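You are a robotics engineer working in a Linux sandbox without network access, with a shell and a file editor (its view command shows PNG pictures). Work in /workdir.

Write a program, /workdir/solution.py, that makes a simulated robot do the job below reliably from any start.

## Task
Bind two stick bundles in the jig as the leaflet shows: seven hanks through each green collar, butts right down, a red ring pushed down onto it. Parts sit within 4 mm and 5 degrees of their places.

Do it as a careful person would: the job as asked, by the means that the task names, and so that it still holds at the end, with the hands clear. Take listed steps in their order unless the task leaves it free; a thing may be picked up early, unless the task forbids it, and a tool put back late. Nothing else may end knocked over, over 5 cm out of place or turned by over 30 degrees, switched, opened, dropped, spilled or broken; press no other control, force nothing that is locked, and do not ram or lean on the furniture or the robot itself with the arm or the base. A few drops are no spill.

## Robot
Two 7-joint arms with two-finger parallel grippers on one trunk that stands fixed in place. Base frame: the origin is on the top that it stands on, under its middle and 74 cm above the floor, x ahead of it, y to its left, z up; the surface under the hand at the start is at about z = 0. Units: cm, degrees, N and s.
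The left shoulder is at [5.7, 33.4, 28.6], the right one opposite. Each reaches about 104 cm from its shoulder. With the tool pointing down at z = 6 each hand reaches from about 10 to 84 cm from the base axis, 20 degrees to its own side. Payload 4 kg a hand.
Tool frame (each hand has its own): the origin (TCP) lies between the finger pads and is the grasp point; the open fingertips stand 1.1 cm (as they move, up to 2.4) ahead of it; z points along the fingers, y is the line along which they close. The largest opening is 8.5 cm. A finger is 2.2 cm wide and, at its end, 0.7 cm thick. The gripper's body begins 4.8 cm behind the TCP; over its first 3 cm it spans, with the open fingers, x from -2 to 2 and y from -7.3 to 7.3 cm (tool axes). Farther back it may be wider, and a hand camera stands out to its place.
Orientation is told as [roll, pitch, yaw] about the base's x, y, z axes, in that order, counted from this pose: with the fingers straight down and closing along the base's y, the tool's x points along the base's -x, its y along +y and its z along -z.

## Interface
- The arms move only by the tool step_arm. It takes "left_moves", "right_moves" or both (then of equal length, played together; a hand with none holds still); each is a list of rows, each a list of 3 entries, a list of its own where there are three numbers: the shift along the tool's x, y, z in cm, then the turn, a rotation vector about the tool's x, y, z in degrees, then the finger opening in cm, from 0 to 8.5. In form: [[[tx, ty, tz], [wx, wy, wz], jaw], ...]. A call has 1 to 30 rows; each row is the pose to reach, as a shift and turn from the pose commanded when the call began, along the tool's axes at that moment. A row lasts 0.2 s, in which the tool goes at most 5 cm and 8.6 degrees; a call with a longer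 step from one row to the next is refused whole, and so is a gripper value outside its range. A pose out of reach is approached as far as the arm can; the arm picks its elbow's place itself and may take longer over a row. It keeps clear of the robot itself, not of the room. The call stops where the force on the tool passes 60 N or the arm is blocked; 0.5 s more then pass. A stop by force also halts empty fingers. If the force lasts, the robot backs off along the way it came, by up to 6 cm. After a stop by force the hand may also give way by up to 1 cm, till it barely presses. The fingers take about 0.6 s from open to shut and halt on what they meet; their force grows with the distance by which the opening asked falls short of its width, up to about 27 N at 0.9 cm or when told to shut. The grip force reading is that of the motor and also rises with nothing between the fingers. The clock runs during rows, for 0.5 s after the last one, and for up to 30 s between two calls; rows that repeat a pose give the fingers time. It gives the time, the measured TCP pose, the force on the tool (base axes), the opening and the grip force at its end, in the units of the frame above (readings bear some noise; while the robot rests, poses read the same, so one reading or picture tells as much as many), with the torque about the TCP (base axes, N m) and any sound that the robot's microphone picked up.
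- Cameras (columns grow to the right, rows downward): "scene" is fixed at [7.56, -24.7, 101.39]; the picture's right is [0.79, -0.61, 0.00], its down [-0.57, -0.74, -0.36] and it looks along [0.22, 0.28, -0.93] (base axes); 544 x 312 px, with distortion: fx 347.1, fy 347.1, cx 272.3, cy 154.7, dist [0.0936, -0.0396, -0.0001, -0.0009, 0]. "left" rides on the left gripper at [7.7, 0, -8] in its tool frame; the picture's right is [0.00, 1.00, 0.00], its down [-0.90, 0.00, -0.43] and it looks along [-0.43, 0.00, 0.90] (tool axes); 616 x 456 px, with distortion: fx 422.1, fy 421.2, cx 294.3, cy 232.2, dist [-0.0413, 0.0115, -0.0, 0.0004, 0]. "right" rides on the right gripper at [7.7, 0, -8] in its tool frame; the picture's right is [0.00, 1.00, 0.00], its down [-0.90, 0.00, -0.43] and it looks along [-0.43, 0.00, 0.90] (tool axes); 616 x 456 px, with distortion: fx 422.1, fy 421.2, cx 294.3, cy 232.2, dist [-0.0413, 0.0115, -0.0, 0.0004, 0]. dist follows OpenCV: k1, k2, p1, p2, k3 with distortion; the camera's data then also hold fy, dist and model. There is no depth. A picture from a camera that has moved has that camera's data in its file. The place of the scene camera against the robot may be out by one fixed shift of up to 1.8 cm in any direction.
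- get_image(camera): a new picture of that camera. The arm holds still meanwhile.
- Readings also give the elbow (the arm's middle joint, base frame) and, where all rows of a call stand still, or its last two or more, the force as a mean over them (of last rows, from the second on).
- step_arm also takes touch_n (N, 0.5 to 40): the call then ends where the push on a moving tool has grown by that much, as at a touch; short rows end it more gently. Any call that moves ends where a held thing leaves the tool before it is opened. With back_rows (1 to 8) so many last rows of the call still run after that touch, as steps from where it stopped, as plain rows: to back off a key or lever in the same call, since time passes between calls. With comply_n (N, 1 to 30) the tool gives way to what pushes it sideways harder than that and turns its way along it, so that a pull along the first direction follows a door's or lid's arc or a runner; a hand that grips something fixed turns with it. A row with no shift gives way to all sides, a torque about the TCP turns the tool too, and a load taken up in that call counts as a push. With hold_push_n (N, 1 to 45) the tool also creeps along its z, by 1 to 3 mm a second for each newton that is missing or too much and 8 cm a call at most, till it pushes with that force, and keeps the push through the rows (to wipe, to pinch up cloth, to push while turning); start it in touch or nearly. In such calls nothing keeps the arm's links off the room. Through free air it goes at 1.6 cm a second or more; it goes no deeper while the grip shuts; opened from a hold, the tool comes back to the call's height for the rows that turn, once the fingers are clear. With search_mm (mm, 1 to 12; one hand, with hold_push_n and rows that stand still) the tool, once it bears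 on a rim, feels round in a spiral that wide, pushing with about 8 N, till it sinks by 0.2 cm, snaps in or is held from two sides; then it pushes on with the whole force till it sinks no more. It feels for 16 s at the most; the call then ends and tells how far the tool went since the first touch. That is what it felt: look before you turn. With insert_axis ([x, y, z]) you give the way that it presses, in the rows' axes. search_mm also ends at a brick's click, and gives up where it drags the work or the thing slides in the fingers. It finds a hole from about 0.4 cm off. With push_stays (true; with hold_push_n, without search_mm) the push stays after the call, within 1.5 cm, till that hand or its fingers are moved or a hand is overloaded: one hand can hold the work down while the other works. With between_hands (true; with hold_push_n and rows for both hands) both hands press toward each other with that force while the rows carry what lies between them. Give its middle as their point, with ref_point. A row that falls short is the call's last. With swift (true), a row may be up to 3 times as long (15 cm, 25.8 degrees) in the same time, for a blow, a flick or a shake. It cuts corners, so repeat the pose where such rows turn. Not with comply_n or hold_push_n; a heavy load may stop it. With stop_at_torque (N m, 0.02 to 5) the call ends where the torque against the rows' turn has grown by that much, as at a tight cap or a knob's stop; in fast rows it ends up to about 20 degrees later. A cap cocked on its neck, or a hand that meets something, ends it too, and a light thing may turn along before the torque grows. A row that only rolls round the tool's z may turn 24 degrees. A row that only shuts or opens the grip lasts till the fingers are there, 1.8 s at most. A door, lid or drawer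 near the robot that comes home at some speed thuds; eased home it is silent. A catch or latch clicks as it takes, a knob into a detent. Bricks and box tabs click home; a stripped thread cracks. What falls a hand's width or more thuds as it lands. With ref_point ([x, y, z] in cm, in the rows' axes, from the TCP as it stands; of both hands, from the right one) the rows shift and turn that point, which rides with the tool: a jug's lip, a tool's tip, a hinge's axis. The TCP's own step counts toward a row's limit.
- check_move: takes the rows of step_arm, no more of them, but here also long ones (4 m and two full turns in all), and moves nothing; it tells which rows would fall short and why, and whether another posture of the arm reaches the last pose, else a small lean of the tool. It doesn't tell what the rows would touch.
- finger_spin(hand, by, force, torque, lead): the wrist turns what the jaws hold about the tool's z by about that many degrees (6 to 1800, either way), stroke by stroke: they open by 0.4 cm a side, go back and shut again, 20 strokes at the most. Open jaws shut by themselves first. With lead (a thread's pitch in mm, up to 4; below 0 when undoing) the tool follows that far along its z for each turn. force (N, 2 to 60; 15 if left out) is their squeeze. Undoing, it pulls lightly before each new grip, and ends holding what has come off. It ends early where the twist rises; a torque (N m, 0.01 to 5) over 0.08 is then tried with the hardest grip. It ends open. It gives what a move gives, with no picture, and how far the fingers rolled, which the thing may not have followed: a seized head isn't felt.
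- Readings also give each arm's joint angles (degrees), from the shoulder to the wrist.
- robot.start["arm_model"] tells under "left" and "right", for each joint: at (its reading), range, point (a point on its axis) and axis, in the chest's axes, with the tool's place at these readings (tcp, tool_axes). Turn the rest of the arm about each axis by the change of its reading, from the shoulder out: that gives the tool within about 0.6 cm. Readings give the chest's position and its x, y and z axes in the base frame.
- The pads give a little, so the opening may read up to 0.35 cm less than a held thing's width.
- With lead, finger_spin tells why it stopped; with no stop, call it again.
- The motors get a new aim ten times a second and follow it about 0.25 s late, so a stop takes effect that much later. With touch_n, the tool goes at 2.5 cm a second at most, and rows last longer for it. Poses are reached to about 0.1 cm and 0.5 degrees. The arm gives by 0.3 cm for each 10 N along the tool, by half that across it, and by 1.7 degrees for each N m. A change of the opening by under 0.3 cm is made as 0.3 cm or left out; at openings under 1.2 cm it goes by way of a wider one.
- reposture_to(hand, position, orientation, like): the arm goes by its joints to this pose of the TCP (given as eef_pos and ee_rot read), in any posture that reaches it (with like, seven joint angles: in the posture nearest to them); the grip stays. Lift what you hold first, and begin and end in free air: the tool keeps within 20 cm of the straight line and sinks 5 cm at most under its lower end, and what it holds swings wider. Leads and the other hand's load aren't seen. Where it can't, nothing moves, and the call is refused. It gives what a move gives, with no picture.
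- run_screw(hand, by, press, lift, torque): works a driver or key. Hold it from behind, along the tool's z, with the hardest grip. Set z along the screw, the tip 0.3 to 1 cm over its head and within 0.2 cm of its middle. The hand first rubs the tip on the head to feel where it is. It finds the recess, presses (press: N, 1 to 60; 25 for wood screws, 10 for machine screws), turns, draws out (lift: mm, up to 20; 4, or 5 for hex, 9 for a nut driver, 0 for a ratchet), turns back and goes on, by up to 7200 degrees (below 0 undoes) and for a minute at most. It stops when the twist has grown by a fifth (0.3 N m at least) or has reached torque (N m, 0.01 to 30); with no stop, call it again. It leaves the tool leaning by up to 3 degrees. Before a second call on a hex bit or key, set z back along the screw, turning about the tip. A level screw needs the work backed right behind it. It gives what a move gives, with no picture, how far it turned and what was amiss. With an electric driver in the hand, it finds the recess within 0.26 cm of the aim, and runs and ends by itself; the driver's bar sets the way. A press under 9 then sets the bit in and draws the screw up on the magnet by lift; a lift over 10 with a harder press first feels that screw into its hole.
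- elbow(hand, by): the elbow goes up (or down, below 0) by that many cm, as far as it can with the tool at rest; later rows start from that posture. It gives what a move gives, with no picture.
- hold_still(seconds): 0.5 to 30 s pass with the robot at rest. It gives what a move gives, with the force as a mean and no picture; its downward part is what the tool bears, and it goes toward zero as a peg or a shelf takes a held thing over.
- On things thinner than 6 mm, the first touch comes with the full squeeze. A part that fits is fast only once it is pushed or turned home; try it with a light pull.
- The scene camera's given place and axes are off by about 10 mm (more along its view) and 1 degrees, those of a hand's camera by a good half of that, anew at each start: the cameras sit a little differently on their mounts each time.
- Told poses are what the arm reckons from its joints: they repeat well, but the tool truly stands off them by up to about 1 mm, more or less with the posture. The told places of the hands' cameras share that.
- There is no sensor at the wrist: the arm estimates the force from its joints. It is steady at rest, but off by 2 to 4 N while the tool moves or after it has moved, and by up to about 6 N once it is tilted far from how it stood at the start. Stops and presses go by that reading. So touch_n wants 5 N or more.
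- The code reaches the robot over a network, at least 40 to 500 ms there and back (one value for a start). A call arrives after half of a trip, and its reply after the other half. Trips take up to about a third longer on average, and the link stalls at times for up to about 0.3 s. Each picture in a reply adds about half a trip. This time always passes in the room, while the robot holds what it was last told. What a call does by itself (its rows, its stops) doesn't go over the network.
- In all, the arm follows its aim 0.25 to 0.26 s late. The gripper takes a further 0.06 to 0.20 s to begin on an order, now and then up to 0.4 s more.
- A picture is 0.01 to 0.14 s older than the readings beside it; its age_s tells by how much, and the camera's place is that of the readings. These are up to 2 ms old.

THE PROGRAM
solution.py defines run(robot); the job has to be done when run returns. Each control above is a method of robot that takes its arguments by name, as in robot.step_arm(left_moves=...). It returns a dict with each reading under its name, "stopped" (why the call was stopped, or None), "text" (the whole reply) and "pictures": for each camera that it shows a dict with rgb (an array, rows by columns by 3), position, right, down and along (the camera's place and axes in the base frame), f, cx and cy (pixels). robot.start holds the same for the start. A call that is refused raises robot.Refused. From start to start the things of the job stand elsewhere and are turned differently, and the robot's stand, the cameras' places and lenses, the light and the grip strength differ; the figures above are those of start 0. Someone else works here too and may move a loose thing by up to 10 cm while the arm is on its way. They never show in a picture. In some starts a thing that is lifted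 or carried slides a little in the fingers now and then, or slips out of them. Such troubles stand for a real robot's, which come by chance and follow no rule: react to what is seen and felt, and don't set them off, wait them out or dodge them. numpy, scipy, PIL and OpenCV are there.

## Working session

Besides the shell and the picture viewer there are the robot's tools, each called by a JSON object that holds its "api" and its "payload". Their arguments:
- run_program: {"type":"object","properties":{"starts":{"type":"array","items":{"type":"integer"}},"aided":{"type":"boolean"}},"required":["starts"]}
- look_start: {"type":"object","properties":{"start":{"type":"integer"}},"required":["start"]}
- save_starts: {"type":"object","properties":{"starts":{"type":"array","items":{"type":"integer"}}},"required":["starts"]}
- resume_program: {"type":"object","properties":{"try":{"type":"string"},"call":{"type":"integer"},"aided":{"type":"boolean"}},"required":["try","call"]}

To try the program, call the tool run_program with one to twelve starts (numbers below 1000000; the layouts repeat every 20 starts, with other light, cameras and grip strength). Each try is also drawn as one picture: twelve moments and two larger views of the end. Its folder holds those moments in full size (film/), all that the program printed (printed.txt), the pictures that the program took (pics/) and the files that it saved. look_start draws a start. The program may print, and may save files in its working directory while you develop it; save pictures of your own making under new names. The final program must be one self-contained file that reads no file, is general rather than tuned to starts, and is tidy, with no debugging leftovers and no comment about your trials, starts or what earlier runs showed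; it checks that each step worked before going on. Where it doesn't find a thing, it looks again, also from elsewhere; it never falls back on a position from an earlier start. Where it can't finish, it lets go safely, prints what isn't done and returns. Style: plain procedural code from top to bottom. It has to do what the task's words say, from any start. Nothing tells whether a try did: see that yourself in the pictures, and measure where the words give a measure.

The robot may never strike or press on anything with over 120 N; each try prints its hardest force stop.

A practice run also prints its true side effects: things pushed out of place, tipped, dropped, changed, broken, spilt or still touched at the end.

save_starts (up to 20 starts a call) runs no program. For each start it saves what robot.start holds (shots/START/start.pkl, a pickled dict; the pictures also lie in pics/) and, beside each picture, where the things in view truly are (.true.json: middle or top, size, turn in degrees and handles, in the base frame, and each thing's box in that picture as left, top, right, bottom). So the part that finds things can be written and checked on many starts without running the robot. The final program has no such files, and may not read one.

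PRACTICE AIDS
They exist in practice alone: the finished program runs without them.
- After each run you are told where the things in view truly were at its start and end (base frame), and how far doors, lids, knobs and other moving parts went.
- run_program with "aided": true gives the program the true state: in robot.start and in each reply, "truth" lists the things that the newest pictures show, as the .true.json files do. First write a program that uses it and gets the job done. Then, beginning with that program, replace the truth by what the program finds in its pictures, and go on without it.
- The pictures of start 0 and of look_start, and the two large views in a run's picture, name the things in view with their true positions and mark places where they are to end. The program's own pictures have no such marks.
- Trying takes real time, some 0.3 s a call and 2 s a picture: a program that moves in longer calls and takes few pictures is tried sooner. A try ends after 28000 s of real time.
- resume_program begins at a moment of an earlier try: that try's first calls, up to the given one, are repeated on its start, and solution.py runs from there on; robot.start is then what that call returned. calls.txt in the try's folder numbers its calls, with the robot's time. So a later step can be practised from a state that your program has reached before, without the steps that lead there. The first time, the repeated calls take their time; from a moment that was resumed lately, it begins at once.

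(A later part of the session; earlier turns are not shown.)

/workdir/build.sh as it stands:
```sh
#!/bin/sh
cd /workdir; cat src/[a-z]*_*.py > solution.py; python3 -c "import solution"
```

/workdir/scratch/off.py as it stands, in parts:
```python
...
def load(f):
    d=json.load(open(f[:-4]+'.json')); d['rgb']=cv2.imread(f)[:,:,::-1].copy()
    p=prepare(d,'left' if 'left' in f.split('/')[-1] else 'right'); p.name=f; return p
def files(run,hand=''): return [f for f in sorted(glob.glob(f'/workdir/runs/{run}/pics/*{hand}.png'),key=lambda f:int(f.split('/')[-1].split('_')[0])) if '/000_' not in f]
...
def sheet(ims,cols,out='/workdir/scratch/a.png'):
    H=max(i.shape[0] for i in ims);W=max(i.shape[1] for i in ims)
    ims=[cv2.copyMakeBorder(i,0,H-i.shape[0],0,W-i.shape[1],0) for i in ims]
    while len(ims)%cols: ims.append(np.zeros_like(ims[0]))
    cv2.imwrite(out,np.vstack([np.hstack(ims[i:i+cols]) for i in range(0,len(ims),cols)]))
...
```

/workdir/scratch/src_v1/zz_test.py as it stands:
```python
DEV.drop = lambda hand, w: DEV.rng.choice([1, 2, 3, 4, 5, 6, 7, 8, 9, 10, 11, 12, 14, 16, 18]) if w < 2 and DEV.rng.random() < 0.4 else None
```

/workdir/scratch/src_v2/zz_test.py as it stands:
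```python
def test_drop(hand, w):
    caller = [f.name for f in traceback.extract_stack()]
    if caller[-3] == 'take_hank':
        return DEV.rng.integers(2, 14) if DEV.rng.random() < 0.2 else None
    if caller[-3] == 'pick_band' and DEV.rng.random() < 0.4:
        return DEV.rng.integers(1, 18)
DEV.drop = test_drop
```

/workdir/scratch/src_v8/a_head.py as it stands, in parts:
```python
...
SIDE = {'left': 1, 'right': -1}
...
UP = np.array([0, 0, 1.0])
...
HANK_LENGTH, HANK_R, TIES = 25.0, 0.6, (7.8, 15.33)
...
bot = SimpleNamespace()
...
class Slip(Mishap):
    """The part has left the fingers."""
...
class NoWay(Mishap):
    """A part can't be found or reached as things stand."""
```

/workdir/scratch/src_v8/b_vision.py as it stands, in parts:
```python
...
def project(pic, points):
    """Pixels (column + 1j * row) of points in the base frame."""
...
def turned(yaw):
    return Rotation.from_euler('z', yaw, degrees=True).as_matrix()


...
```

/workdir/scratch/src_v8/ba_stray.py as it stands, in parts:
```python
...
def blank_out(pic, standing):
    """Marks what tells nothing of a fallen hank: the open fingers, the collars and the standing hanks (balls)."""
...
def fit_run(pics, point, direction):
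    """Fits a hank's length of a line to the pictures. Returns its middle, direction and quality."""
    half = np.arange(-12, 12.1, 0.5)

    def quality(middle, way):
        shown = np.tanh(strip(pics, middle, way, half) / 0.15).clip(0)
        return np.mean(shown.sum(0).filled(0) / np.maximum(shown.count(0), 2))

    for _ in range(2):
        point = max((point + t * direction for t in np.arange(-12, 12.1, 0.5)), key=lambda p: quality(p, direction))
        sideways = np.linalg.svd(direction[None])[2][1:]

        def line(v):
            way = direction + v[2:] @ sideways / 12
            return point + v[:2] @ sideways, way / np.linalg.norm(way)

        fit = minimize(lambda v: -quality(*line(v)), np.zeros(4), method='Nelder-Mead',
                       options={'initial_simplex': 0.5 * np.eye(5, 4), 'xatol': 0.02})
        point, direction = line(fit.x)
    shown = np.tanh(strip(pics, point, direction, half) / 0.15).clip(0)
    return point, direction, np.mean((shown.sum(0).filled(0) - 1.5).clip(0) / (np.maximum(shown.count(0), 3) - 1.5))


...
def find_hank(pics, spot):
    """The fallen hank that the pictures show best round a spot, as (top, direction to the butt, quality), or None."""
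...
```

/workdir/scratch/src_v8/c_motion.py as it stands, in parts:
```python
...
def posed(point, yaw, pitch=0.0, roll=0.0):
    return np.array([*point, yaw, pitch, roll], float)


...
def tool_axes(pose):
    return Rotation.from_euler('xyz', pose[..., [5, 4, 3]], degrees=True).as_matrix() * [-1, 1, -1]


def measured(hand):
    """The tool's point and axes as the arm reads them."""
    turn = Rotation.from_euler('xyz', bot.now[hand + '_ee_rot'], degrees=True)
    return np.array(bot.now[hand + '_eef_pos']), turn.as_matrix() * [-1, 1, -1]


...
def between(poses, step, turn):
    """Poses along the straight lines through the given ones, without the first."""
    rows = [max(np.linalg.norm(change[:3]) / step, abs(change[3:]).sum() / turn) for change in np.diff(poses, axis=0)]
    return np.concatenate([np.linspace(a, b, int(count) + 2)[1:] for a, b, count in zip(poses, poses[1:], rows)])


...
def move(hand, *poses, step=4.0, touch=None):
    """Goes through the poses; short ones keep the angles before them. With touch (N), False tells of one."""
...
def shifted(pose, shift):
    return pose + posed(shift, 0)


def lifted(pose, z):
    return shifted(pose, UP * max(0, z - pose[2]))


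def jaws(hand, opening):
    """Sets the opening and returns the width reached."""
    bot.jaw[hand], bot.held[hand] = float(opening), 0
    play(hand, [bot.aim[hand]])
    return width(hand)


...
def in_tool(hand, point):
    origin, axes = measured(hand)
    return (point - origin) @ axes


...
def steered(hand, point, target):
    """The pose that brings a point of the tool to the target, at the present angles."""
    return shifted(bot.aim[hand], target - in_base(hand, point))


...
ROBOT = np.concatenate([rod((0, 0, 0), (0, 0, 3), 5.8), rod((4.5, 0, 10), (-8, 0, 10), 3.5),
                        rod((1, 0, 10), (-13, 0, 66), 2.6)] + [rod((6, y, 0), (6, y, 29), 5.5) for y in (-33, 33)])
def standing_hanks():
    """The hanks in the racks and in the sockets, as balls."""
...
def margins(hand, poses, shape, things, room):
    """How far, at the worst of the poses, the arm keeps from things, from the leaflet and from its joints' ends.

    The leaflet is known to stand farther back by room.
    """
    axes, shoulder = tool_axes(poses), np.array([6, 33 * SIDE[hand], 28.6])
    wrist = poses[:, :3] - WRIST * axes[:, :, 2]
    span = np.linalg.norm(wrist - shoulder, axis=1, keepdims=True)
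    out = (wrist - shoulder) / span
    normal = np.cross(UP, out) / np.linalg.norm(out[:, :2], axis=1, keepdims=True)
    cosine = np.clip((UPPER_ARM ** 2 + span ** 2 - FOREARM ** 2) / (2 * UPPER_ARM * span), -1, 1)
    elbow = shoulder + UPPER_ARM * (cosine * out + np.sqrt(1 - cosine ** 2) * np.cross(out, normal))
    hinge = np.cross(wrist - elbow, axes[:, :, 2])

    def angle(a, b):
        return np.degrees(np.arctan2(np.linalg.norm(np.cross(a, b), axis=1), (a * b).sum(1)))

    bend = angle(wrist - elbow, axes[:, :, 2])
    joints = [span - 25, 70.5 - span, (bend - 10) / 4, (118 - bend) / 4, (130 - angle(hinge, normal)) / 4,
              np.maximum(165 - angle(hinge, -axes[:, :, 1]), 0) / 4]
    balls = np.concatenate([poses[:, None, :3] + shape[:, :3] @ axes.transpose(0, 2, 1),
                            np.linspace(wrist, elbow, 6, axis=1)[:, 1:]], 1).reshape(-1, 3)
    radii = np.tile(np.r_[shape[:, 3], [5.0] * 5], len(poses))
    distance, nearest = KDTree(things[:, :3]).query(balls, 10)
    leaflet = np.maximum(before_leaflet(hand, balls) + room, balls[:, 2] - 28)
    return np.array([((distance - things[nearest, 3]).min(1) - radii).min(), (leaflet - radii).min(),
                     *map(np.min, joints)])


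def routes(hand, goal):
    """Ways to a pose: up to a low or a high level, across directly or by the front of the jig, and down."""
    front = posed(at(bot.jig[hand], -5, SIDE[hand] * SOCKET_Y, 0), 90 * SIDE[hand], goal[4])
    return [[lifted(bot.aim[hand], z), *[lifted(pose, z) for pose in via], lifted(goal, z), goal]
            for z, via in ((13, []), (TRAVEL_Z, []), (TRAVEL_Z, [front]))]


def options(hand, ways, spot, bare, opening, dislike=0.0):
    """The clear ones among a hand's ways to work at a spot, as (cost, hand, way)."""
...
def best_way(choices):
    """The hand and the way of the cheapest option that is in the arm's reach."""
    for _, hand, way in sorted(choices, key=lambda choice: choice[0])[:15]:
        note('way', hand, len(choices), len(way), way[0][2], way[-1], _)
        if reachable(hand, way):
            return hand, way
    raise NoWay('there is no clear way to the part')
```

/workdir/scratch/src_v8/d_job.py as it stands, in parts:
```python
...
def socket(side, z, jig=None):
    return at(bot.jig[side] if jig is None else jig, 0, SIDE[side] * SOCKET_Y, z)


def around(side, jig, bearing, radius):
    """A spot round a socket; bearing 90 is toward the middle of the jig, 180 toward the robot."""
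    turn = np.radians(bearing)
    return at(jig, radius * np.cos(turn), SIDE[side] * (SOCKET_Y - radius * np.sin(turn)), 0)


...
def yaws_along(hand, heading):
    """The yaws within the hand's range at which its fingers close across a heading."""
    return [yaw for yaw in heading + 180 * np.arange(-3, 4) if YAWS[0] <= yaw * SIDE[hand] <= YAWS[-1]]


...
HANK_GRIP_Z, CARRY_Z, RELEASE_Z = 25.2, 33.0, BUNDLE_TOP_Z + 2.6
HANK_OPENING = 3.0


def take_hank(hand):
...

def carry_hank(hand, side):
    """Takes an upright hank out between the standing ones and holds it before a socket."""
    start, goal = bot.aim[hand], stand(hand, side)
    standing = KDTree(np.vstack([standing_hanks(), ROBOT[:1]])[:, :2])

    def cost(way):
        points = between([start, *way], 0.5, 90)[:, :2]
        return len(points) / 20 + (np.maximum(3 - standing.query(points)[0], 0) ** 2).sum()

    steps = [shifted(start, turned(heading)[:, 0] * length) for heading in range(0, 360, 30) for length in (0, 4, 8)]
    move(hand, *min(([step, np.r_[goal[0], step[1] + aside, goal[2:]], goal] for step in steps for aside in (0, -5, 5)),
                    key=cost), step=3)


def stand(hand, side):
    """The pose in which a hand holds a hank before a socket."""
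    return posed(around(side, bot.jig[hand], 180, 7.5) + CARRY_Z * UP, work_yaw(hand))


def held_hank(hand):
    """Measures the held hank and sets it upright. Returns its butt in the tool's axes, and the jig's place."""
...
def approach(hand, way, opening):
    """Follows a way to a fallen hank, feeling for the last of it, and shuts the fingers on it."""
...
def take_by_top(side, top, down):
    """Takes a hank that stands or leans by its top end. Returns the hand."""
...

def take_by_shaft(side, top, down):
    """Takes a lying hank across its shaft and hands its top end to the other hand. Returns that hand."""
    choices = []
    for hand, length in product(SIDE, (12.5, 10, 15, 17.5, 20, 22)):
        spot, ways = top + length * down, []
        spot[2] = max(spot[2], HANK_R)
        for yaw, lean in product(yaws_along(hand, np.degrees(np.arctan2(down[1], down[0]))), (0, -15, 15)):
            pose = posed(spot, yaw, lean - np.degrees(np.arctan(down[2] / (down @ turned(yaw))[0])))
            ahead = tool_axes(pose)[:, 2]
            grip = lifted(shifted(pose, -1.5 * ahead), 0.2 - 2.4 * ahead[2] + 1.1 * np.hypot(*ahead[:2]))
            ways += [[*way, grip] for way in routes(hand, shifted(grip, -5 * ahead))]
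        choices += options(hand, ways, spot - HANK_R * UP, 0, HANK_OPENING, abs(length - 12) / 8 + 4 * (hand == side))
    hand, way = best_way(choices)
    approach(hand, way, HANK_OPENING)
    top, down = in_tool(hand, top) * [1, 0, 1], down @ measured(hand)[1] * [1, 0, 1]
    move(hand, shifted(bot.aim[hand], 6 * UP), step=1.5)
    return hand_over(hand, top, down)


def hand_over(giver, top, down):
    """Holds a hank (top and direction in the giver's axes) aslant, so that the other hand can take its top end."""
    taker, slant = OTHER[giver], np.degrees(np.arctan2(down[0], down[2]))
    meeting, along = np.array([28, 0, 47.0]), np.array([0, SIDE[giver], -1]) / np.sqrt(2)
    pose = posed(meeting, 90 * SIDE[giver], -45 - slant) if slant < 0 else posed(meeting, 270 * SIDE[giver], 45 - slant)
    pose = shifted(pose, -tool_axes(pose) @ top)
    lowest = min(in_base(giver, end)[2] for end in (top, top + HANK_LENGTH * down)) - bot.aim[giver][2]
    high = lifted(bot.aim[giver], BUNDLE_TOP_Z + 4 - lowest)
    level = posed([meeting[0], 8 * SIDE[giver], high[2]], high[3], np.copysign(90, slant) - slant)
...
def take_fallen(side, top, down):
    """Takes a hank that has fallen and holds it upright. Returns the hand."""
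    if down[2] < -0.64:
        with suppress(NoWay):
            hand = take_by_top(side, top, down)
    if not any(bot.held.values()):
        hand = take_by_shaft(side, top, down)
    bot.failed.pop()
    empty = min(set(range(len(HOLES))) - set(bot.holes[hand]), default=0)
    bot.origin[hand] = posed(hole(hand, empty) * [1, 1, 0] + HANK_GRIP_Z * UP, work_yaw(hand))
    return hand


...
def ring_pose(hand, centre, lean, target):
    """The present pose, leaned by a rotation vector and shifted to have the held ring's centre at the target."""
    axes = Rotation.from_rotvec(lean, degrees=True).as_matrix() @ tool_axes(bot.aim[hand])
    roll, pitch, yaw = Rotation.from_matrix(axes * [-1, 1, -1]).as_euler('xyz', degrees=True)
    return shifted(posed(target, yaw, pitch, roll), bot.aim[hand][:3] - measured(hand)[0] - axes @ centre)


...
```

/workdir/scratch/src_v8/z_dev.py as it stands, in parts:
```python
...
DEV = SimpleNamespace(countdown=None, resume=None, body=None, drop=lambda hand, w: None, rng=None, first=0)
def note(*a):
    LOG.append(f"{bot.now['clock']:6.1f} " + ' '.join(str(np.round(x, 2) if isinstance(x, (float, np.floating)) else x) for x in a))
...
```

```bash
cd /workdir && ls runs/062_start271/film runs/064_start271/film | tr '\n' ' '; grep -n -i "sound\|thud" runs/062_start271/calls.txt | head -3; awk '$1>=745 && $1<=900 {printf "%s:%s:%s ", $1,$2, substr($4,1,1) substr($4,6,1)}' runs/062_start271/calls.txt | tr ' ' '\n' | grep -v "c_\|gm" | tr '\n' ' ' | cut -c1-1500
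```

```text
runs/062_start271/film: 00_0s.png 01_54s.png 02_106s.png 03_191s.png 04_303s.png 05_507s.png 06_793s.png 07_980s.png 08_1222s.png 09_1524s.png 10_1883s.png 11_2298s.png  runs/064_start271/film: 00_0s.png 01_27s.png 02_54s.png 03_77s.png 04_106s.png 05_151s.png 06_202s.png 07_255s.png 08_320s.png 09_407s.png 10_525s.png 11_643s.png 745:1605.0:sa 746:1605.9:rt 747:1607.1:sa 749:1610.2:sa 752:1612.3:sa 755:1614.8:sa 758:1617.2:sa 761:1619.7:sa 763:1643.4:sa 764:1648.8:rt 766:1650.1:sa 767:1651.0:rt 768:1651.8:sa 769:1657.2:sa 770:1660.4:sa 771:1661.6:sa 772:1663.8:sa 773:1666.0:sa 774:1672.7:sa 775:1674.7:sa 776:1675.7:sa 777:1680.3:sa 778:1683.4:sa 779:1685.8:sa 780:1686.6:sa 781:1694.1:rt 782:1695.0:sa 783:1695.8:rt 784:1701.4:sa 785:1702.2:sa 786:1704.4:sa 787:1708.4:sa 788:1709.8:sa 789:1710.8:sa 790:1712.8:sa 791:1716.6:rt 792:1717.4:sa 793:1718.2:rt 794:1719.4:sa 796:1722.6:sa 799:1724.7:sa 802:1727.2:sa 805:1729.7:sa 808:1732.2:sa 810:1750.5:sa 811:1755.9:rt 813:1757.3:sa 814:1758.1:rt 815:1758.9:sa 816:1763.9:sa 817:1767.1:sa 818:1768.3:sa 819:1769.9:sa 820:1772.3:sa 821:1778.9:sa 822:1779.7:sa 823:1780.7:sa 824:1785.3:sa 825:1788.3:sa 826:1790.7:sa 827:1791.5:sa 828:1799.1:rt 829:1799.9:sa 830:1800.7:rt 831:1806.5:sa 832:1807.3:sa 833:1809.3:sa 834:1813.4:sa 835:1814.4:sa 836:1815.4:sa 837:1817.4:sa 838:1821.3:rt 839:1822.1:sa 840:1822.9:rt 841:1824.1:sa 843:1827.3:sa 846:1829.3:sa 849:1831.8:sa 852:1834.3:sa 855:1836.8:sa 857:1855.0:sa 858:1860.5:rt 860:1861.8:sa 861:1862.6:rt 862:1863.4:sa 863:1868.1:sa 864:1871.3:sa 865:1872.7:sa 866:1874.3:sa 867:1876.5:sa 868:1883.1:sa 869:1884.0:sa 870:1885.0:sa 871:1889.6:sa 872:1892.4:sa 873:1893.9:sa 874:1895.1:sa 875:1896.3:sa 876:1897.1:sa 877:1906.2:rt 878:1911.8:sa 879:1913.1:sa 881:1915.3:sa 882:1921.2:sa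 883:1922.2:sa 884:1923.4:sa 885:1924.2:sa 88
```

```bash
cd /workdir && python3 - <<'E'
import cv2,numpy as np
ims=[]
for f in ('05_507s','10_1883s'):
    im=cv2.imread(f'runs/062_start271/film/{f}.png'); print(im.shape)
    h,w=im.shape[:2]; ims.append(cv2.resize(im[:int(h*.6),int(w*.25):int(w*.75)],None,fx=800/(w*.5),fy=800/(w*.5),interpolation=cv2.INTER_CUBIC))
cv2.imwrite('scratch/a.png',np.hstack(ims))
E
```

```text
(400, 640, 3)
(400, 640, 3)
```

View /workdir/scratch/a.png

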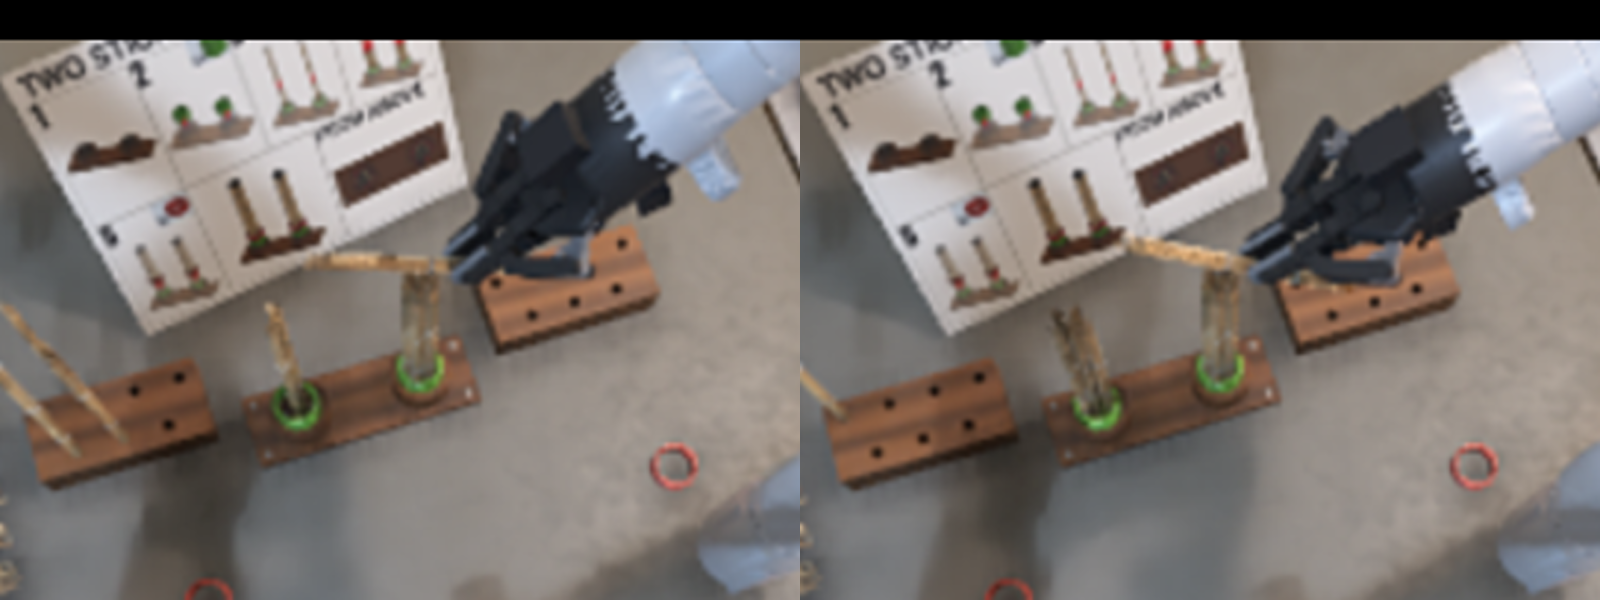

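```bash
cd /workdir && cat > scratch/t11.py <<'E'
import sys; sys.path.insert(0,'/workdir/scratch')
from off import *
import warnings; warnings.simplefilter('ignore')
st=pickle.load(open('/workdir/runs/063_start272/states.pkl','rb'))
fs=files('062_start272'); by={int(f.split('/')[-1].split('_')[0]):f for f in fs}
ns=sorted(by)
for first,state in ((302,261),(352,273),(401,285),(449,297)):
    vars(bot).update(pickle.loads(st[state])); bot.holes['left'].pop(0)
    grp=ns[ns.index(first):][:9]
    pics=[load(by[n]) for n in grp]
    for p in pics: blank_out(p,standing_hanks())
    for k in (5,9):
        r=find_hank(pics[:k],np.array([25,3,33.]))
        print(first,k,bot.cells['left'],r and (r[0],r[0]+25*r[1],r[2]))
    if first==302:
        ims=[]
        for p in pics:
            im=p.shot['rgb'][:,:,::-1].copy(); im[p.blank>0]=(im[p.blank>0]*[1,.6,.6]).astype(np.uint8)
            u=project(p,np.array([29.5,3,12])); x,y=int(np.clip(u.real-110,0,396)),int(np.clip(u.imag-110,0,236))
            ims.append(cv2.resize(im[y:y+220,x:x+220],None,fx=1.5,fy=1.5,interpolation=cv2.INTER_CUBIC))
        sheet(ims,5)
E
python3 scratch/t11.py | cut -c1-330
```

```text
runs [25.9  2.7  9.1] [ 0.22 -0.01  0.98] 0.38 [26.1  2.6 10.4] [ 0.21 -0.02  0.98] 0.38
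ends 2.35 1.06 1.11
302 5 [None, 30, 330] (array([29.18,  2.36, 24.88]), array([23.96,  2.84,  0.44]), np.float64(0.3800390033619632))
runs [26.   2.7  9.6] [ 0.21 -0.01  0.98] 0.53 [25.9  2.7  9.3] [ 0.22 -0.02  0.97] 0.52
302 9 [None, 30, 330] None
runs [26.   2.5  9.4] [ 0.18 -0.02  0.98] 0.33 [25.9  2.5  9.1] [ 0.19 -0.02  0.98] 0.33
352 5 [None, 30, 330, 90] None
runs [25.8  2.5  8.5] [ 0.2  -0.01  0.98] 0.41 [25.8  2.6  8.4] [ 0.2  -0.01  0.98] 0.41
352 9 [None, 30, 330, 90] None
runs [25.6  2.7  7.4] [ 0.19 -0.    0.98] 0.32 [25.6  2.7  7.3] [ 0.19 -0.    0.98] 0.33
401 5 [None, 30, 330, 90, 270] None
runs [25.7  2.7  8. ] [0.2  0.02 0.98] 0.44 [ 53.2 -11.    3.6] [-0.29  0.19  0.94] 0.18 [25.6  2.7  7.3] [0.2  0.02 0.98] 0.44
401 9 [None, 30, 330, 90, 270] None
runs [24.1  2.8 -1. ] [ 0.24 -0.03  0.97] 0.28 [24.8  2.8  1.9] [0.22 0.03 0.97] 0.28
449 5 [None, 30, 330, 90, 270, 150] None
runs [24.8  2.8  2.4] [0.24 0.04 0.97] 0.31 [25.   2.8  3.2] [0.23 0.03 0.97] 0.32
449 9 [None, 30, 330, 90, 270, 150] None
```

View /workdir/scratch/a.png

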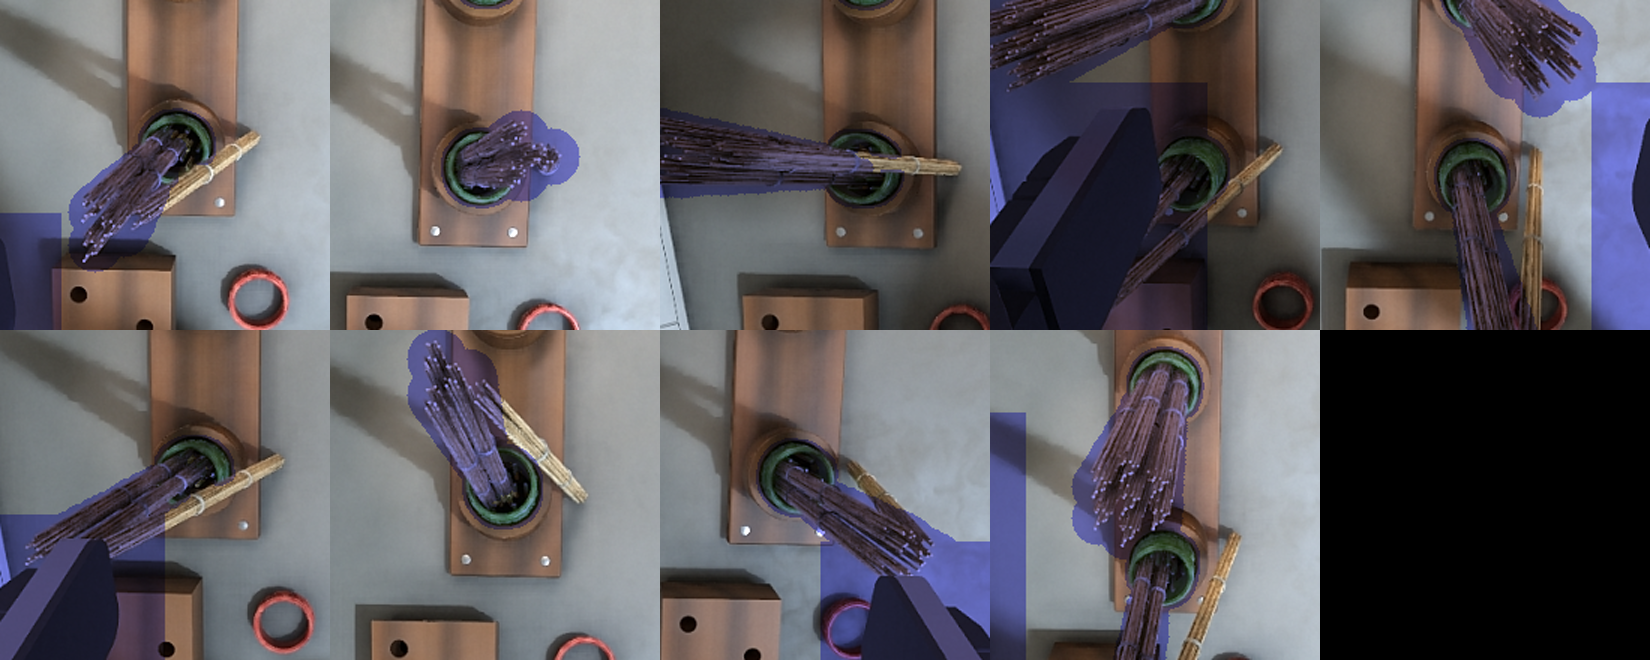

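```bash
cd /workdir && rm -f src/zz_test.py && python3 - <<'E'
import re
def sub(path,a,b):
    s=open(path).read(); assert s.count(a)==1,(path,a,s.count(a)); open(path,'w').write(s.replace(a,b))
sub('src/ba_stray.py','''    for _ in range(2):
        point = max((point + t * direction for t in np.arange(-12, 12.1, 0.5)), key=lambda p: quality(p, direction))
''','''    def sunk(middle, way):
        return max(0, abs(way[2]) * HANK_LENGTH / 2 - middle[2] - 1)

    for _ in range(2):
        point = max(point + np.outer(half, direction), key=lambda p: quality(p, direction) - sunk(p, direction) / 10)
''')
sub('src/c_motion.py','''    return np.array([((distance - things[nearest, 3]).min(1) - radii).min(), (leaflet - radii).min(),
                     *map(np.min, joints)])''','''    return np.array([((distance - things[nearest, 3]).min(1) - radii).min(), (leaflet - radii).min(),
                     (balls[:, 2] - radii)[radii > 1.5].min(), *map(np.min, joints)])''')
sub('src/c_motion.py','''the arm keeps from things, from the leaflet and from its joints' ends.''','''the arm keeps from things, the leaflet, the table and its joints' ends.''')
s=open('src/d_job.py').read()
a=s.index('def take_by_shaft'); b=s.index('def hand_over')
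s=s[:a]+'''def shaft_grips(hand, top, down, length):
    """Poses that have a hank between the pads at a length from its top, and leave that top free for the other hand."""
    heading, grips = np.degrees(np.arctan2(down[1], down[0])), []
    yaws = [yaw for swing in range(-75, 76, 25) for yaw in yaws_along(hand, heading + swing)]
    for yaw, lean in product(yaws, (0, -15, 15, 30) + (-30, 45) * (length > 16)):
        x, y, z = down @ turned(yaw)
        square = -np.degrees(np.arctan(z / x))
        if abs(y) < 0.2 and abs(square + lean) < min(70, abs(square) + 16):
            pose = lifted(posed(top + length * down, yaw, square + lean), HANK_R)
            ahead = tool_axes(pose)[:, 2]
            grips.append(lifted(shifted(pose, -1.5 * ahead), 0.2 - 2.4 * ahead[2] + 1.1 * np.hypot(*ahead[:2])))
    return grips


def take_by_shaft(side, top, down):
    """Takes a hank across its shaft, draws it clear and hands its top end to the other hand. Returns that hand."""
    choices = []
    for hand, length in product(SIDE, (12.5, 10, 15, 17.5, 20, 22)):
        ways = [[*way, grip] for grip in shaft_grips(hand, top, down, length)
                for way in routes(hand, shifted(grip, -5 * tool_axes(grip)[:, 2]))]
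        choices += options(hand, ways, top + length * down - HANK_R * UP, 0, HANK_OPENING,
                           abs(length - 12) / 8 + 4 * (hand == side))
    hand, way = best_way(choices)
    approach(hand, way, HANK_OPENING)
    shaft = np.linspace(top, top + HANK_LENGTH * down, 13)
    aside = min(SIDESTEPS, key=lambda step: hemmed_in(shaft + step) + np.linalg.norm(step))
    top, down = in_tool(hand, top) * [1, 0, 1], down @ measured(hand)[1] * [1, 0, 1]
    move(hand, shifted(bot.aim[hand], 6 * UP), shifted(bot.aim[hand], 6 * UP + aside), step=1.5)
    return hand_over(hand, top, down)


'''+s[b:]
open('src/d_job.py','w').write(s)
sub('src/d_job.py','''    start, goal = bot.aim[hand], stand(hand, side)
    standing = KDTree(np.vstack([standing_hanks(), ROBOT[:1]])[:, :2])

    def cost(way):
        points = between([start, *way], 0.5, 90)[:, :2]
        return len(points) / 20 + (np.maximum(3 - standing.query(points)[0], 0) ** 2).sum()

    steps = [shifted(start, turned(heading)[:, 0] * length) for heading in range(0, 360, 30) for length in (0, 4, 8)]
    move(''','''    start, goal = bot.aim[hand], stand(hand, side)

    def cost(way):
        points = between([start, *way], 0.5, 90)
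        return len(points) / 20 + hemmed_in(points)

    steps = [shifted(start, step) for step in SIDESTEPS]
    move(''')
sub('src/d_job.py','''HANK_OPENING = 3.0
''','''HANK_OPENING = 3.0
SIDESTEPS = [turned(heading)[:, 0] * length for heading in range(0, 360, 30) for length in (0, 4, 8)]
''')
sub('src/d_job.py','''def carry_hank(hand, side):''','''def hemmed_in(points):
    """How closely the standing hanks and the robot's post and pillars crowd some points, seen from above."""
    hanks = KDTree(standing_hanks()[:, :2]).query(points[:, :2])[0] - 3
    robot = (np.linalg.norm(points[:, None, :2] - ROBOT[:, :2], axis=2) - ROBOT[:, 3]).min(1) - 2
    return (np.minimum(np.minimum(hanks, robot), 0) ** 2).sum()


def carry_hank(hand, side):''')
sub('src/d_job.py','''    """Takes a hank that has fallen and holds it upright. Returns the hand."""
    if down[2] < -0.64:
        with suppress(NoWay):
            hand = take_by_top(side, top, down)
    if not any(bot.held.values()):
        hand = take_by_shaft(side, top, down)
''','''    """Takes a hank that has fallen and holds it upright. Returns the hand."""
    takes = [take_by_top] * int(down[2] < -0.64) + [take_by_shaft]
    among_others = np.linalg.norm(standing_hanks()[:, :3] - top, axis=1).min() < 2.5
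    for take in takes[::-1] if among_others else takes:
        with suppress(NoWay):
            hand = take(side, top, down)
            break
    else:
        raise NoWay('there is no clear way to a fallen hank')
''')
E
python3 scratch/t11.py | cut -c1-230
cat > scratch/t12.py <<'E'
import sys,time; sys.path.insert(0,'/workdir/scratch')
from off import *
import warnings; warnings.simplefilter('ignore')
st=pickle.load(open(f'/workdir/runs/{sys.argv[1]}/states.pkl','rb'))
sts=[pickle.loads(s) for s in st.values()]
for side,count,r,rt in (('left',3,5.5,0.3),('left',6,5.5,2.4),('right',3,5.5,1.2),('right',6,4.2,2.4),('left',4,9,2.4)):
    d=[s for s in sts if len(s['cells'][side])==count][-1]
    vars(bot).update(pickle.loads(pickle.dumps(d))); bot.holes[side].pop(0)
    for h in SIDE: bot.aim[h]=posed((38,42*SIDE[h],44),90*SIDE[h])
    out=[]
    for b in range(0,360,45):
        butt=around(side,bot.jig[side],b,r); top=around(side,bot.jig[side],b,rt)
        if abs((butt-socket(side,0))[0])<4.2 and b!=270: butt[2]=1.2
        top[2]=butt[2]+np.sqrt(625-(r-rt)**2); down=(butt-top)/25
        t=time.time(); choices=[]
        for hand,length in product(SIDE,(12.5,10,15,17.5,20,22)):
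            ways=[[*way,grip] for grip in shaft_grips(hand,top,down,length) for way in routes(hand,shifted(grip,-5*tool_axes(grip)[:,2]))]
            choices+=[(*c,length) for c in options(hand,ways,top+length*down-HANK_R*UP,0,3.0,abs(length-12)/8+4*(hand==side))]
        best=min(choices,key=lambda c:c[0]) if choices else None
        out.append(f"{b}:{len(choices)}"+(f"({best[1][0]} L{best[3]} p{best[2][-1][4]:.0f} c{best[0]:.0f})" if best else ''))
    print(side,count,r,rt,' '.join(out),f'{time.time()-t:.0f}s',flush=True)
E
timeout 560 python3 scratch/t12.py 063_start272
```

```text
runs [26.2  2.6 11.1] [ 0.2  -0.02  0.98] 0.39 [26.2  2.6 11.4] [ 0.21 -0.02  0.98] 0.39
ends 1.5 1.02 1.0
302 5 [None, 30, 330] (array([29.11,  2.34, 25.05]), array([23.89,  2.8 ,  0.6 ]), np.float64(0.387551609528632))
runs [26.3  2.6 11.6] [ 0.21 -0.01  0.98] 0.54 [26.2  2.7 11.3] [ 0.21 -0.01  0.98] 0.52
ends 1.0 1.54 1.43
302 9 [None, 30, 330] (array([29.21,  2.48, 24.77]), array([23.84,  2.79,  0.36]), np.float64(0.5364633828049643))
runs [26.3  2.4 11.3] [ 0.18 -0.01  0.98] 0.32 [26.3  2.5 11.5] [ 0.2  -0.01  0.98] 0.33
ends 1.3 1.19 1.15
352 5 [None, 30, 330, 90] (array([29.03,  2.28, 25.08]), array([24.15,  2.64,  0.56]), np.float64(0.3313493317871604))
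runs [26.4  2.6 11.5] [0.2  0.01 0.98] 0.39 [26.4  2.6 11.3] [ 0.2  -0.    0.98] 0.41
ends 1.2 1.73 1.58
352 9 [None, 30, 330, 90] (array([29.12,  2.51, 24.73]), array([24.14,  2.59,  0.23]), np.float64(0.4083410987734181))
runs [26.3  2.6 11.3] [0.19 0.   0.98] 0.33 [26.4  2.7 11.2] [0.19 0.   0.98] 0.33
ends 1.2 1.61 1.47
401 5 [None, 30, 330, 90, 270] (array([28.95,  2.72, 24.65]), array([24.22,  2.61,  0.1 ]), np.float64(0.3295385112577878))
runs [26.4  2.8 11.4] [0.2  0.02 0.98] 0.44 [50.6 -9.8 11. ] [-0.35  0.12  0.93] 0.18 [26.4  2.8 11.2] [0.21 0.02 0.98] 0.44
ends 0.95 1.67 1.35
401 9 [None, 30, 330, 90, 270] (array([29.22,  3.07, 24.38]), array([24.01,  2.55, -0.06]), np.float64(0.44336492736887))
runs [26.9  3.  11.3] [0.22 0.03 0.97] 0.29 [26.9  3.  11.2] [0.23 0.03 0.97] 0.29
ends 1.55 0.75 0.74
449 5 [None, 30, 330, 90, 270, 150] (array([30.08,  3.45, 24.94]), array([24.47,  2.66,  0.59]), np.float64(0.28913529644906455))
runs [26.9  3.  11.2] [0.24 0.03 0.97] 0.31 [26.8  3.  11.1] [0.23 0.03 0.97] 0.31
ends 1.9 0.75 0.8
ends 1.75 0.74 0.77
449 9 [None, 30, 330, 90, 270, 150] None
left 3 5.5 0.3 0:5(r L20 p-37 c16) 45:24(r L17.5 p-33 c8) 90:0 135:79(r L17.5 p-34 c5) 180:109(r L17.5 p-33 c4) 225:55(r L17.5 p-33 c3) 270:12(r L17.5 p-37 c6) 315:18(l L20 p-33 c9) 1s
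left 6 5.5 2.4 0:22(r L20 p-43 c12) 45:12(r L17.5 p-38 c8) 90:19(l L20 p-43 c14) 135:64(r L17.5 p-39 c8) 180:76(r L17.5 p-39 c4) 225:72(r L20 p-39 c4) 270:71(l L20 p-39 c10) 315:70(l L17.5 p-38 c9) 1s
right 3 5.5 1.2 0:6(l L20 p-42 c12) 45:18(l L17.5 p-35 c5) 90:26(l L20 p-42 c7) 135:77(l L17.5 p-36 c4) 180:95(l L17.5 p-35 c4) 225:50(l L17.5 p-39 c6) 270:15(l L17.5 p-42 c8) 315:18(r L17.5 p-35 c9) 1s
right 6 4.2 2.4 0:0 45:6(l L17.5 p-41 c8) 90:7(l L20 p-42 c14) 135:35(l L20 p-41 c9) 180:34(l L17.5 p-41 c6) 225:22(l L17.5 p-41 c8) 270:47(r L20 p-41 c13) 315:44(r L17.5 p-41 c11) 1s
left 4 9 2.4 0:0 45:15(r L10 p-45 c8) 90:0 135:58(r L17.5 p-31 c6) 180:67(r L12.5 p-46 c3) 225:36(r L12.5 p-46 c3) 270:0 315:22(l L10 p-45 c8) 1s
```

```bash
cd /workdir && cat > scratch/zz_lean.py <<'E'
DEV.fresh = False
real_take_hank, real_set_hank = take_hank, set_hank
def take_hank(hand):
    real_take_hank(hand); DEV.fresh = True
def set_hank(hand, side, bearing):
    fresh, DEV.fresh = DEV.fresh, False
    if fresh and bot.cells[side] and len(bot.strays[side]) == 1 and DEV.rng.random() < 0.4:
        butt, jig = held_hank(hand)
        b = 180 if bearing is None or DEV.rng.random() < 0.3 else DEV.rng.uniform(30, 330)
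        r = DEV.rng.uniform(4.6, 6)
        move(hand, *[steered(hand, butt, around(side, jig, x, 5.5) + 8.6 * UP) for x in np.linspace(180, b, 6)], step=1.6)
        toward = socket(side, 0, jig) - around(side, jig, b, 1)
        pose = ring_pose(hand, butt, 3.5 * np.cross(UP, toward), around(side, jig, b, r) + DEV.rng.uniform(3, 6) * UP)
        move(hand, lifted(pose, bot.aim[hand][2]), pose, step=1, touch=8)
        jaws(hand, 2.2)
        note('EVENT lean', side, len(bot.cells[side]), b, r)
        move(hand, [*bot.aim[hand][:2], 34, bot.aim[hand][3], 0, 0])
        raise Slip('test lean')
    return real_set_hank(hand, side, bearing)
E
cp scratch/zz_lean.py src/zz_test.py && ./build.sh; cat scratch/ev.sh
```

```text
#!/bin/sh
for d in /workdir/runs/$1*; do echo "== $(basename $d) $(tail -1 $d/printed.txt)"; grep -v '^ *#' $d/log.txt | python3 -c "
import sys,re
for l in sys.stdin:
    w=l.split()
    if len(w)<2: continue
    n=[float(x) for x in re.findall(r'-?\d+\.?\d*',l)]
    show=False
    if any(k in l for k in ('MISHAP','Error','Refused','EVENT','ASTRAY')): show='slipped' not in l or not test
    elif 'CHECK' in l: l=l[:20]+l[l.find('(row'):]; show=False
    elif w[1]=='hank' and w[2]=='in': show='False' in l
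    elif w[1]=='hank' and w[2]=='stayed': show=True
    elif w[1]=='hank': show=abs(n[1])>.9 or abs(n[2])>.6 or abs(n[4])>.5 or min(n[-2:])<6
    elif w[1]=='collar': show=max(abs(n[1]),abs(n[2]))>.12
    elif w[1]=='thread': show='False' in l
    elif w[1]=='ring': show=w[2]=='down' and abs(n[3])>.3 or w[2]=='height' and n[2]>.2 and abs(n[1]-6.5)>.4
    elif w[1]=='held': show=abs(n[4])>4 or n[5]<.6
    elif w[1]=='pick': show=n[-1]<.65 or n[6]<1
    test='test drop' in l
    if show: print(re.sub(r' +',' ',l.rstrip().replace('EVENT ','').replace('array','').replace('MISHAP','!').replace(',',''))[:130])
"; done
```

{"api": "run_program", "payload": {"starts": [280,281,282,283], "aided": true}}

```text
start 280: the program ran to its end; ended at 2227 s after 939 calls; force stops 0; side effects: none; picture: runs/065_start280/film.png
truly, at the start (base frame, cm): palm stick hank middle [37.6, 24.5, 13.3], turned -90.0 degrees; palm stick hank middle [37.6, 19.5, 13.3], turned -90.0 degrees; palm stick hank middle [37.6, 14.5, 13.3], turned -90.0 degrees; palm stick hank middle [37.6, 9.5, 13.3], turned -90.0 degrees; palm stick hank middle [32.6, 22.0, 13.3], turned -90.0 degrees; palm stick hank middle [32.6, 17.0, 13.3], turned -90.0 degrees; palm stick hank middle [32.6, 12.0, 13.3], turned -90.0 degrees; green raffia collar middle [12.1, -1.6, 1.4], turned 6.0 degrees; red raffia ring middle [22.7, 25.0, 0.8], turned -13.0 degrees; palm stick hank middle [37.6, -27.5, 13.3], turned -90.0 degrees; palm stick hank middle [37.6, -32.5, 13.3], turned -90.0 degrees; palm stick hank middle [37.6, -37.5, 13.3], turned -90.0 degrees; palm stick hank middle [37.6, -42.5, 13.3], turned -90.0 degrees; palm stick hank middle [32.6, -30.0, 13.3], turned -90.0 degrees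; palm stick hank middle [32.6, -35.0, 13.3], turned -90.0 degrees; palm stick hank middle [32.6, -40.0, 13.3], turned -90.0 degrees
truly, at the end (base frame, cm): palm stick hank middle [28.2, -1.3, 13.7], turned -90.0 degrees; palm stick hank middle [28.3, -2.7, 13.7], turned -90.0 degrees; palm stick hank middle [30.7, -1.3, 13.7], turned -90.0 degrees; palm stick hank middle [29.5, -2.0, 13.7], turned -91.0 degrees; palm stick hank middle [29.5, -0.6, 13.7], turned -92.0 degrees; palm stick hank middle [29.5, -3.4, 13.7], turned -90.0 degrees; palm stick hank middle [30.6, -2.7, 13.7], turned -87.0 degrees; green raffia collar middle [29.5, -2.0, 4.8], turned -40.0 degrees; red raffia ring middle [29.5, -2.0, 7.0], turned -73.0 degrees; palm stick hank middle [29.5, -16.0, 13.7], turned -93.0 degrees; palm stick hank middle [30.6, -16.7, 13.7], turned -91.0 degrees; palm stick hank middle [29.5, -14.4, 13.7], turned -94.0 degrees; palm stick hank middle [28.3, -16.7, 13.7], turned -90.0 degrees; palm stick hank middle [30.7, -15.3, 13.7], turned -92.0 degrees; palm stick hank middle [50.4, -46.2, 0.6], turned -117.0 degrees; palm stick hank middle [28.4, -15.3, 13.7], turned -119.0 degrees
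Both bundles are bound.

start 281: the program ran to its end; ended at 1797 s after 792 calls; force stops 0; side effects: none; picture: runs/065_start281/film.png
truly, at the start (base frame, cm): palm stick hank middle [42.6, 34.5, 13.3], turned -90.0 degrees; palm stick hank middle [42.6, 29.5, 13.3], turned -90.0 degrees; palm stick hank middle [42.6, 24.5, 13.3], turned -90.0 degrees; palm stick hank middle [42.6, 19.5, 13.3], turned -90.0 degrees; palm stick hank middle [37.6, 32.0, 13.3], turned -90.0 degrees; palm stick hank middle [37.6, 27.0, 13.3], turned -90.0 degrees; palm stick hank middle [37.6, 22.0, 13.3], turned -90.0 degrees; green raffia collar middle [20.1, 14.8, 1.4], turned 90.0 degrees; red raffia ring middle [22.8, 25.9, 0.8], turned -108.0 degrees; palm stick hank middle [42.6, -17.5, 13.3], turned -90.0 degrees; palm stick hank middle [42.6, -22.5, 13.3], turned -90.0 degrees; palm stick hank middle [42.6, -27.5, 13.3], turned -90.0 degrees; palm stick hank middle [42.6, -32.5, 13.3], turned -90.0 degrees; palm stick hank middle [37.6, -20.0, 13.3], turned -90.0 degrees; palm stick hank middle [37.6, -25.0, 13.3], turned -90.0 degrees; palm stick hank middle [37.6, -30.0, 13.3], turned -90.0 degrees
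truly, at the end (base frame, cm): palm stick hank middle [33.2, 8.7, 13.7], turned -90.0 degrees; palm stick hank middle [34.5, 9.4, 13.7], turned 30.0 degrees; palm stick hank middle [35.7, 8.7, 13.7], turned 30.0 degrees; palm stick hank middle [34.5, 8.0, 13.7], turned -89.0 degrees; palm stick hank middle [33.2, 7.3, 13.7], turned -90.0 degrees; palm stick hank middle [34.4, 6.6, 13.7], turned -89.0 degrees; palm stick hank middle [35.7, 7.3, 13.7], turned -90.0 degrees; green raffia collar middle [34.5, 8.0, 4.8], turned 120.0 degrees; red raffia ring middle [34.5, 8.0, 7.0], turned 161.0 degrees; palm stick hank middle [34.5, -6.0, 13.7], turned -90.0 degrees; palm stick hank middle [35.7, -6.7, 13.7], turned 60.0 degrees; palm stick hank middle [34.5, -7.4, 13.7], turned -90.0 degrees; palm stick hank middle [33.3, -6.7, 13.7], turned -90.0 degrees; palm stick hank middle [35.7, -5.3, 13.7], turned -59.0 degrees; palm stick hank middle [34.5, -4.5, 13.7], turned -90.0 degrees; palm stick hank middle [33.3, -5.3, 13.7], turned -90.0 degrees
Both bundles are bound.

start 282: the program ran to its end; ended at 2414 s after 1025 calls; force stops 0; side effects: none; picture: runs/065_start282/film.png
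truly, at the start (base frame, cm): palm stick hank middle [42.6, 34.5, 13.3], turned -90.0 degrees; palm stick hank middle [42.6, 29.5, 13.3], turned -90.0 degrees; palm stick hank middle [42.6, 24.5, 13.3], turned -90.0 degrees; palm stick hank middle [42.6, 19.5, 13.3], turned -90.0 degrees; palm stick hank middle [37.6, 32.0, 13.3], turned -90.0 degrees; palm stick hank middle [37.6, 27.0, 13.3], turned -90.0 degrees; palm stick hank middle [37.6, 22.0, 13.3], turned -90.0 degrees; green raffia collar middle [19.1, 17.2, 1.4], turned -4.0 degrees; palm stick hank middle [42.6, -17.5, 13.3], turned -90.0 degrees; palm stick hank middle [42.6, -22.5, 13.3], turned -90.0 degrees; palm stick hank middle [42.6, -27.5, 13.3], turned -90.0 degrees; palm stick hank middle [42.6, -32.5, 13.3], turned -90.0 degrees; palm stick hank middle [37.6, -20.0, 13.3], turned -90.0 degrees; palm stick hank middle [37.6, -25.0, 13.3], turned -90.0 degrees; palm stick hank middle [37.6, -30.0, 13.3], turned -90.0 degrees; green raffia collar middle [23.2, -5.2, 1.4], turned 58.0 degrees
truly, at the end (base frame, cm): palm stick hank middle [33.4, 8.7, 13.7], turned -61.0 degrees; palm stick hank middle [34.5, 9.4, 13.7], turned -9.0 degrees; palm stick hank middle [35.6, 8.7, 13.7], turned 118.0 degrees; palm stick hank middle [34.5, 8.0, 13.7], turned -89.0 degrees; palm stick hank middle [33.3, 7.3, 13.7], turned -85.0 degrees; palm stick hank middle [35.6, 7.3, 13.7], turned -90.0 degrees; green raffia collar middle [34.5, 8.0, 4.8], turned -5.0 degrees; red raffia ring middle [34.5, 8.0, 7.0], turned 162.0 degrees; palm stick hank middle [34.5, -6.0, 13.7], turned -89.0 degrees; palm stick hank middle [35.7, -6.6, 13.7], turned -93.0 degrees; palm stick hank middle [33.3, -5.3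, 13.7], turned 25.0 degrees; palm stick hank middle [35.7, -5.3, 13.7], turned -91.0 degrees; palm stick hank middle [34.5, -4.5, 13.7], turned -89.0 degrees; palm stick hank middle [33.4, -6.7, 13.7], turned 175.0 degrees; green raffia collar middle [34.5, -5.9, 4.8], turned 46.0 degrees; red raffia ring middle [34.4, -6.0, 7.0], turned -62.0 degrees
Both bundles are bound.

start 283: the program ran to its end; ended at 2358 s after 981 calls; force stops 0; side effects: none; picture: runs/065_start283/film.png
truly, at the start (base frame, cm): palm stick hank middle [42.6, 34.5, 13.3], turned -90.0 degrees; palm stick hank middle [42.6, 29.5, 13.3], turned -90.0 degrees; palm stick hank middle [42.6, 24.5, 13.3], turned -90.0 degrees; palm stick hank middle [42.6, 19.5, 13.3], turned -90.0 degrees; palm stick hank middle [37.6, 32.0, 13.3], turned -90.0 degrees; palm stick hank middle [37.6, 27.0, 13.3], turned -90.0 degrees; palm stick hank middle [37.6, 22.0, 13.3], turned -90.0 degrees; green raffia collar middle [21.2, -0.3, 1.4], turned -89.0 degrees; red raffia ring middle [12.2, 15.9, 0.8], turned 55.0 degrees; palm stick hank middle [42.6, -17.5, 13.3], turned -90.0 degrees; palm stick hank middle [42.6, -22.5, 13.3], turned -90.0 degrees; palm stick hank middle [42.6, -27.5, 13.3], turned -90.0 degrees; palm stick hank middle [42.6, -32.5, 13.3], turned -90.0 degrees; palm stick hank middle [37.6, -20.0, 13.3], turned -90.0 degrees; palm stick hank middle [37.6, -25.0, 13.3], turned -90.0 degrees; palm stick hank middle [37.6, -30.0, 13.3], turned -90.0 degrees
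truly, at the end (base frame, cm): palm stick hank middle [33.3, 8.6, 13.7], turned -47.0 degrees; palm stick hank middle [33.3, 7.3, 13.7], turned -90.0 degrees; palm stick hank middle [35.6, 8.6, 13.7], turned -147.0 degrees; palm stick hank middle [34.5, 8.0, 13.7], turned -88.0 degrees; palm stick hank middle [34.5, 9.4, 13.7], turned -92.0 degrees; palm stick hank middle [34.5, 6.6, 13.7], turned -92.0 degrees; palm stick hank middle [35.6, 7.3, 13.7], turned 175.0 degrees; green raffia collar middle [34.5, 8.0, 4.8], turned -94.0 degrees; red raffia ring middle [34.5, 8.0, 7.0], turned 159.0 degrees; palm stick hank middle [34.5, -6.0, 13.7], turned -90.0 degrees; palm stick hank middle [35.7, -6.7, 13.7], turned -90.0 degrees; palm stick hank middle [34.5, -7.3, 13.7], turned -90.0 degrees; palm stick hank middle [33.4, -5.3, 13.7], turned -90.0 degrees; palm stick hank middle [35.7, -5.3, 13.7], turned -91.0 degrees; palm stick hank middle [34.5, -4.5, 13.7], turned -90.0 degrees; palm stick hank middle [33.1, -6.7, 13.7], turned 29.0 degrees
Both bundles are bound.
```

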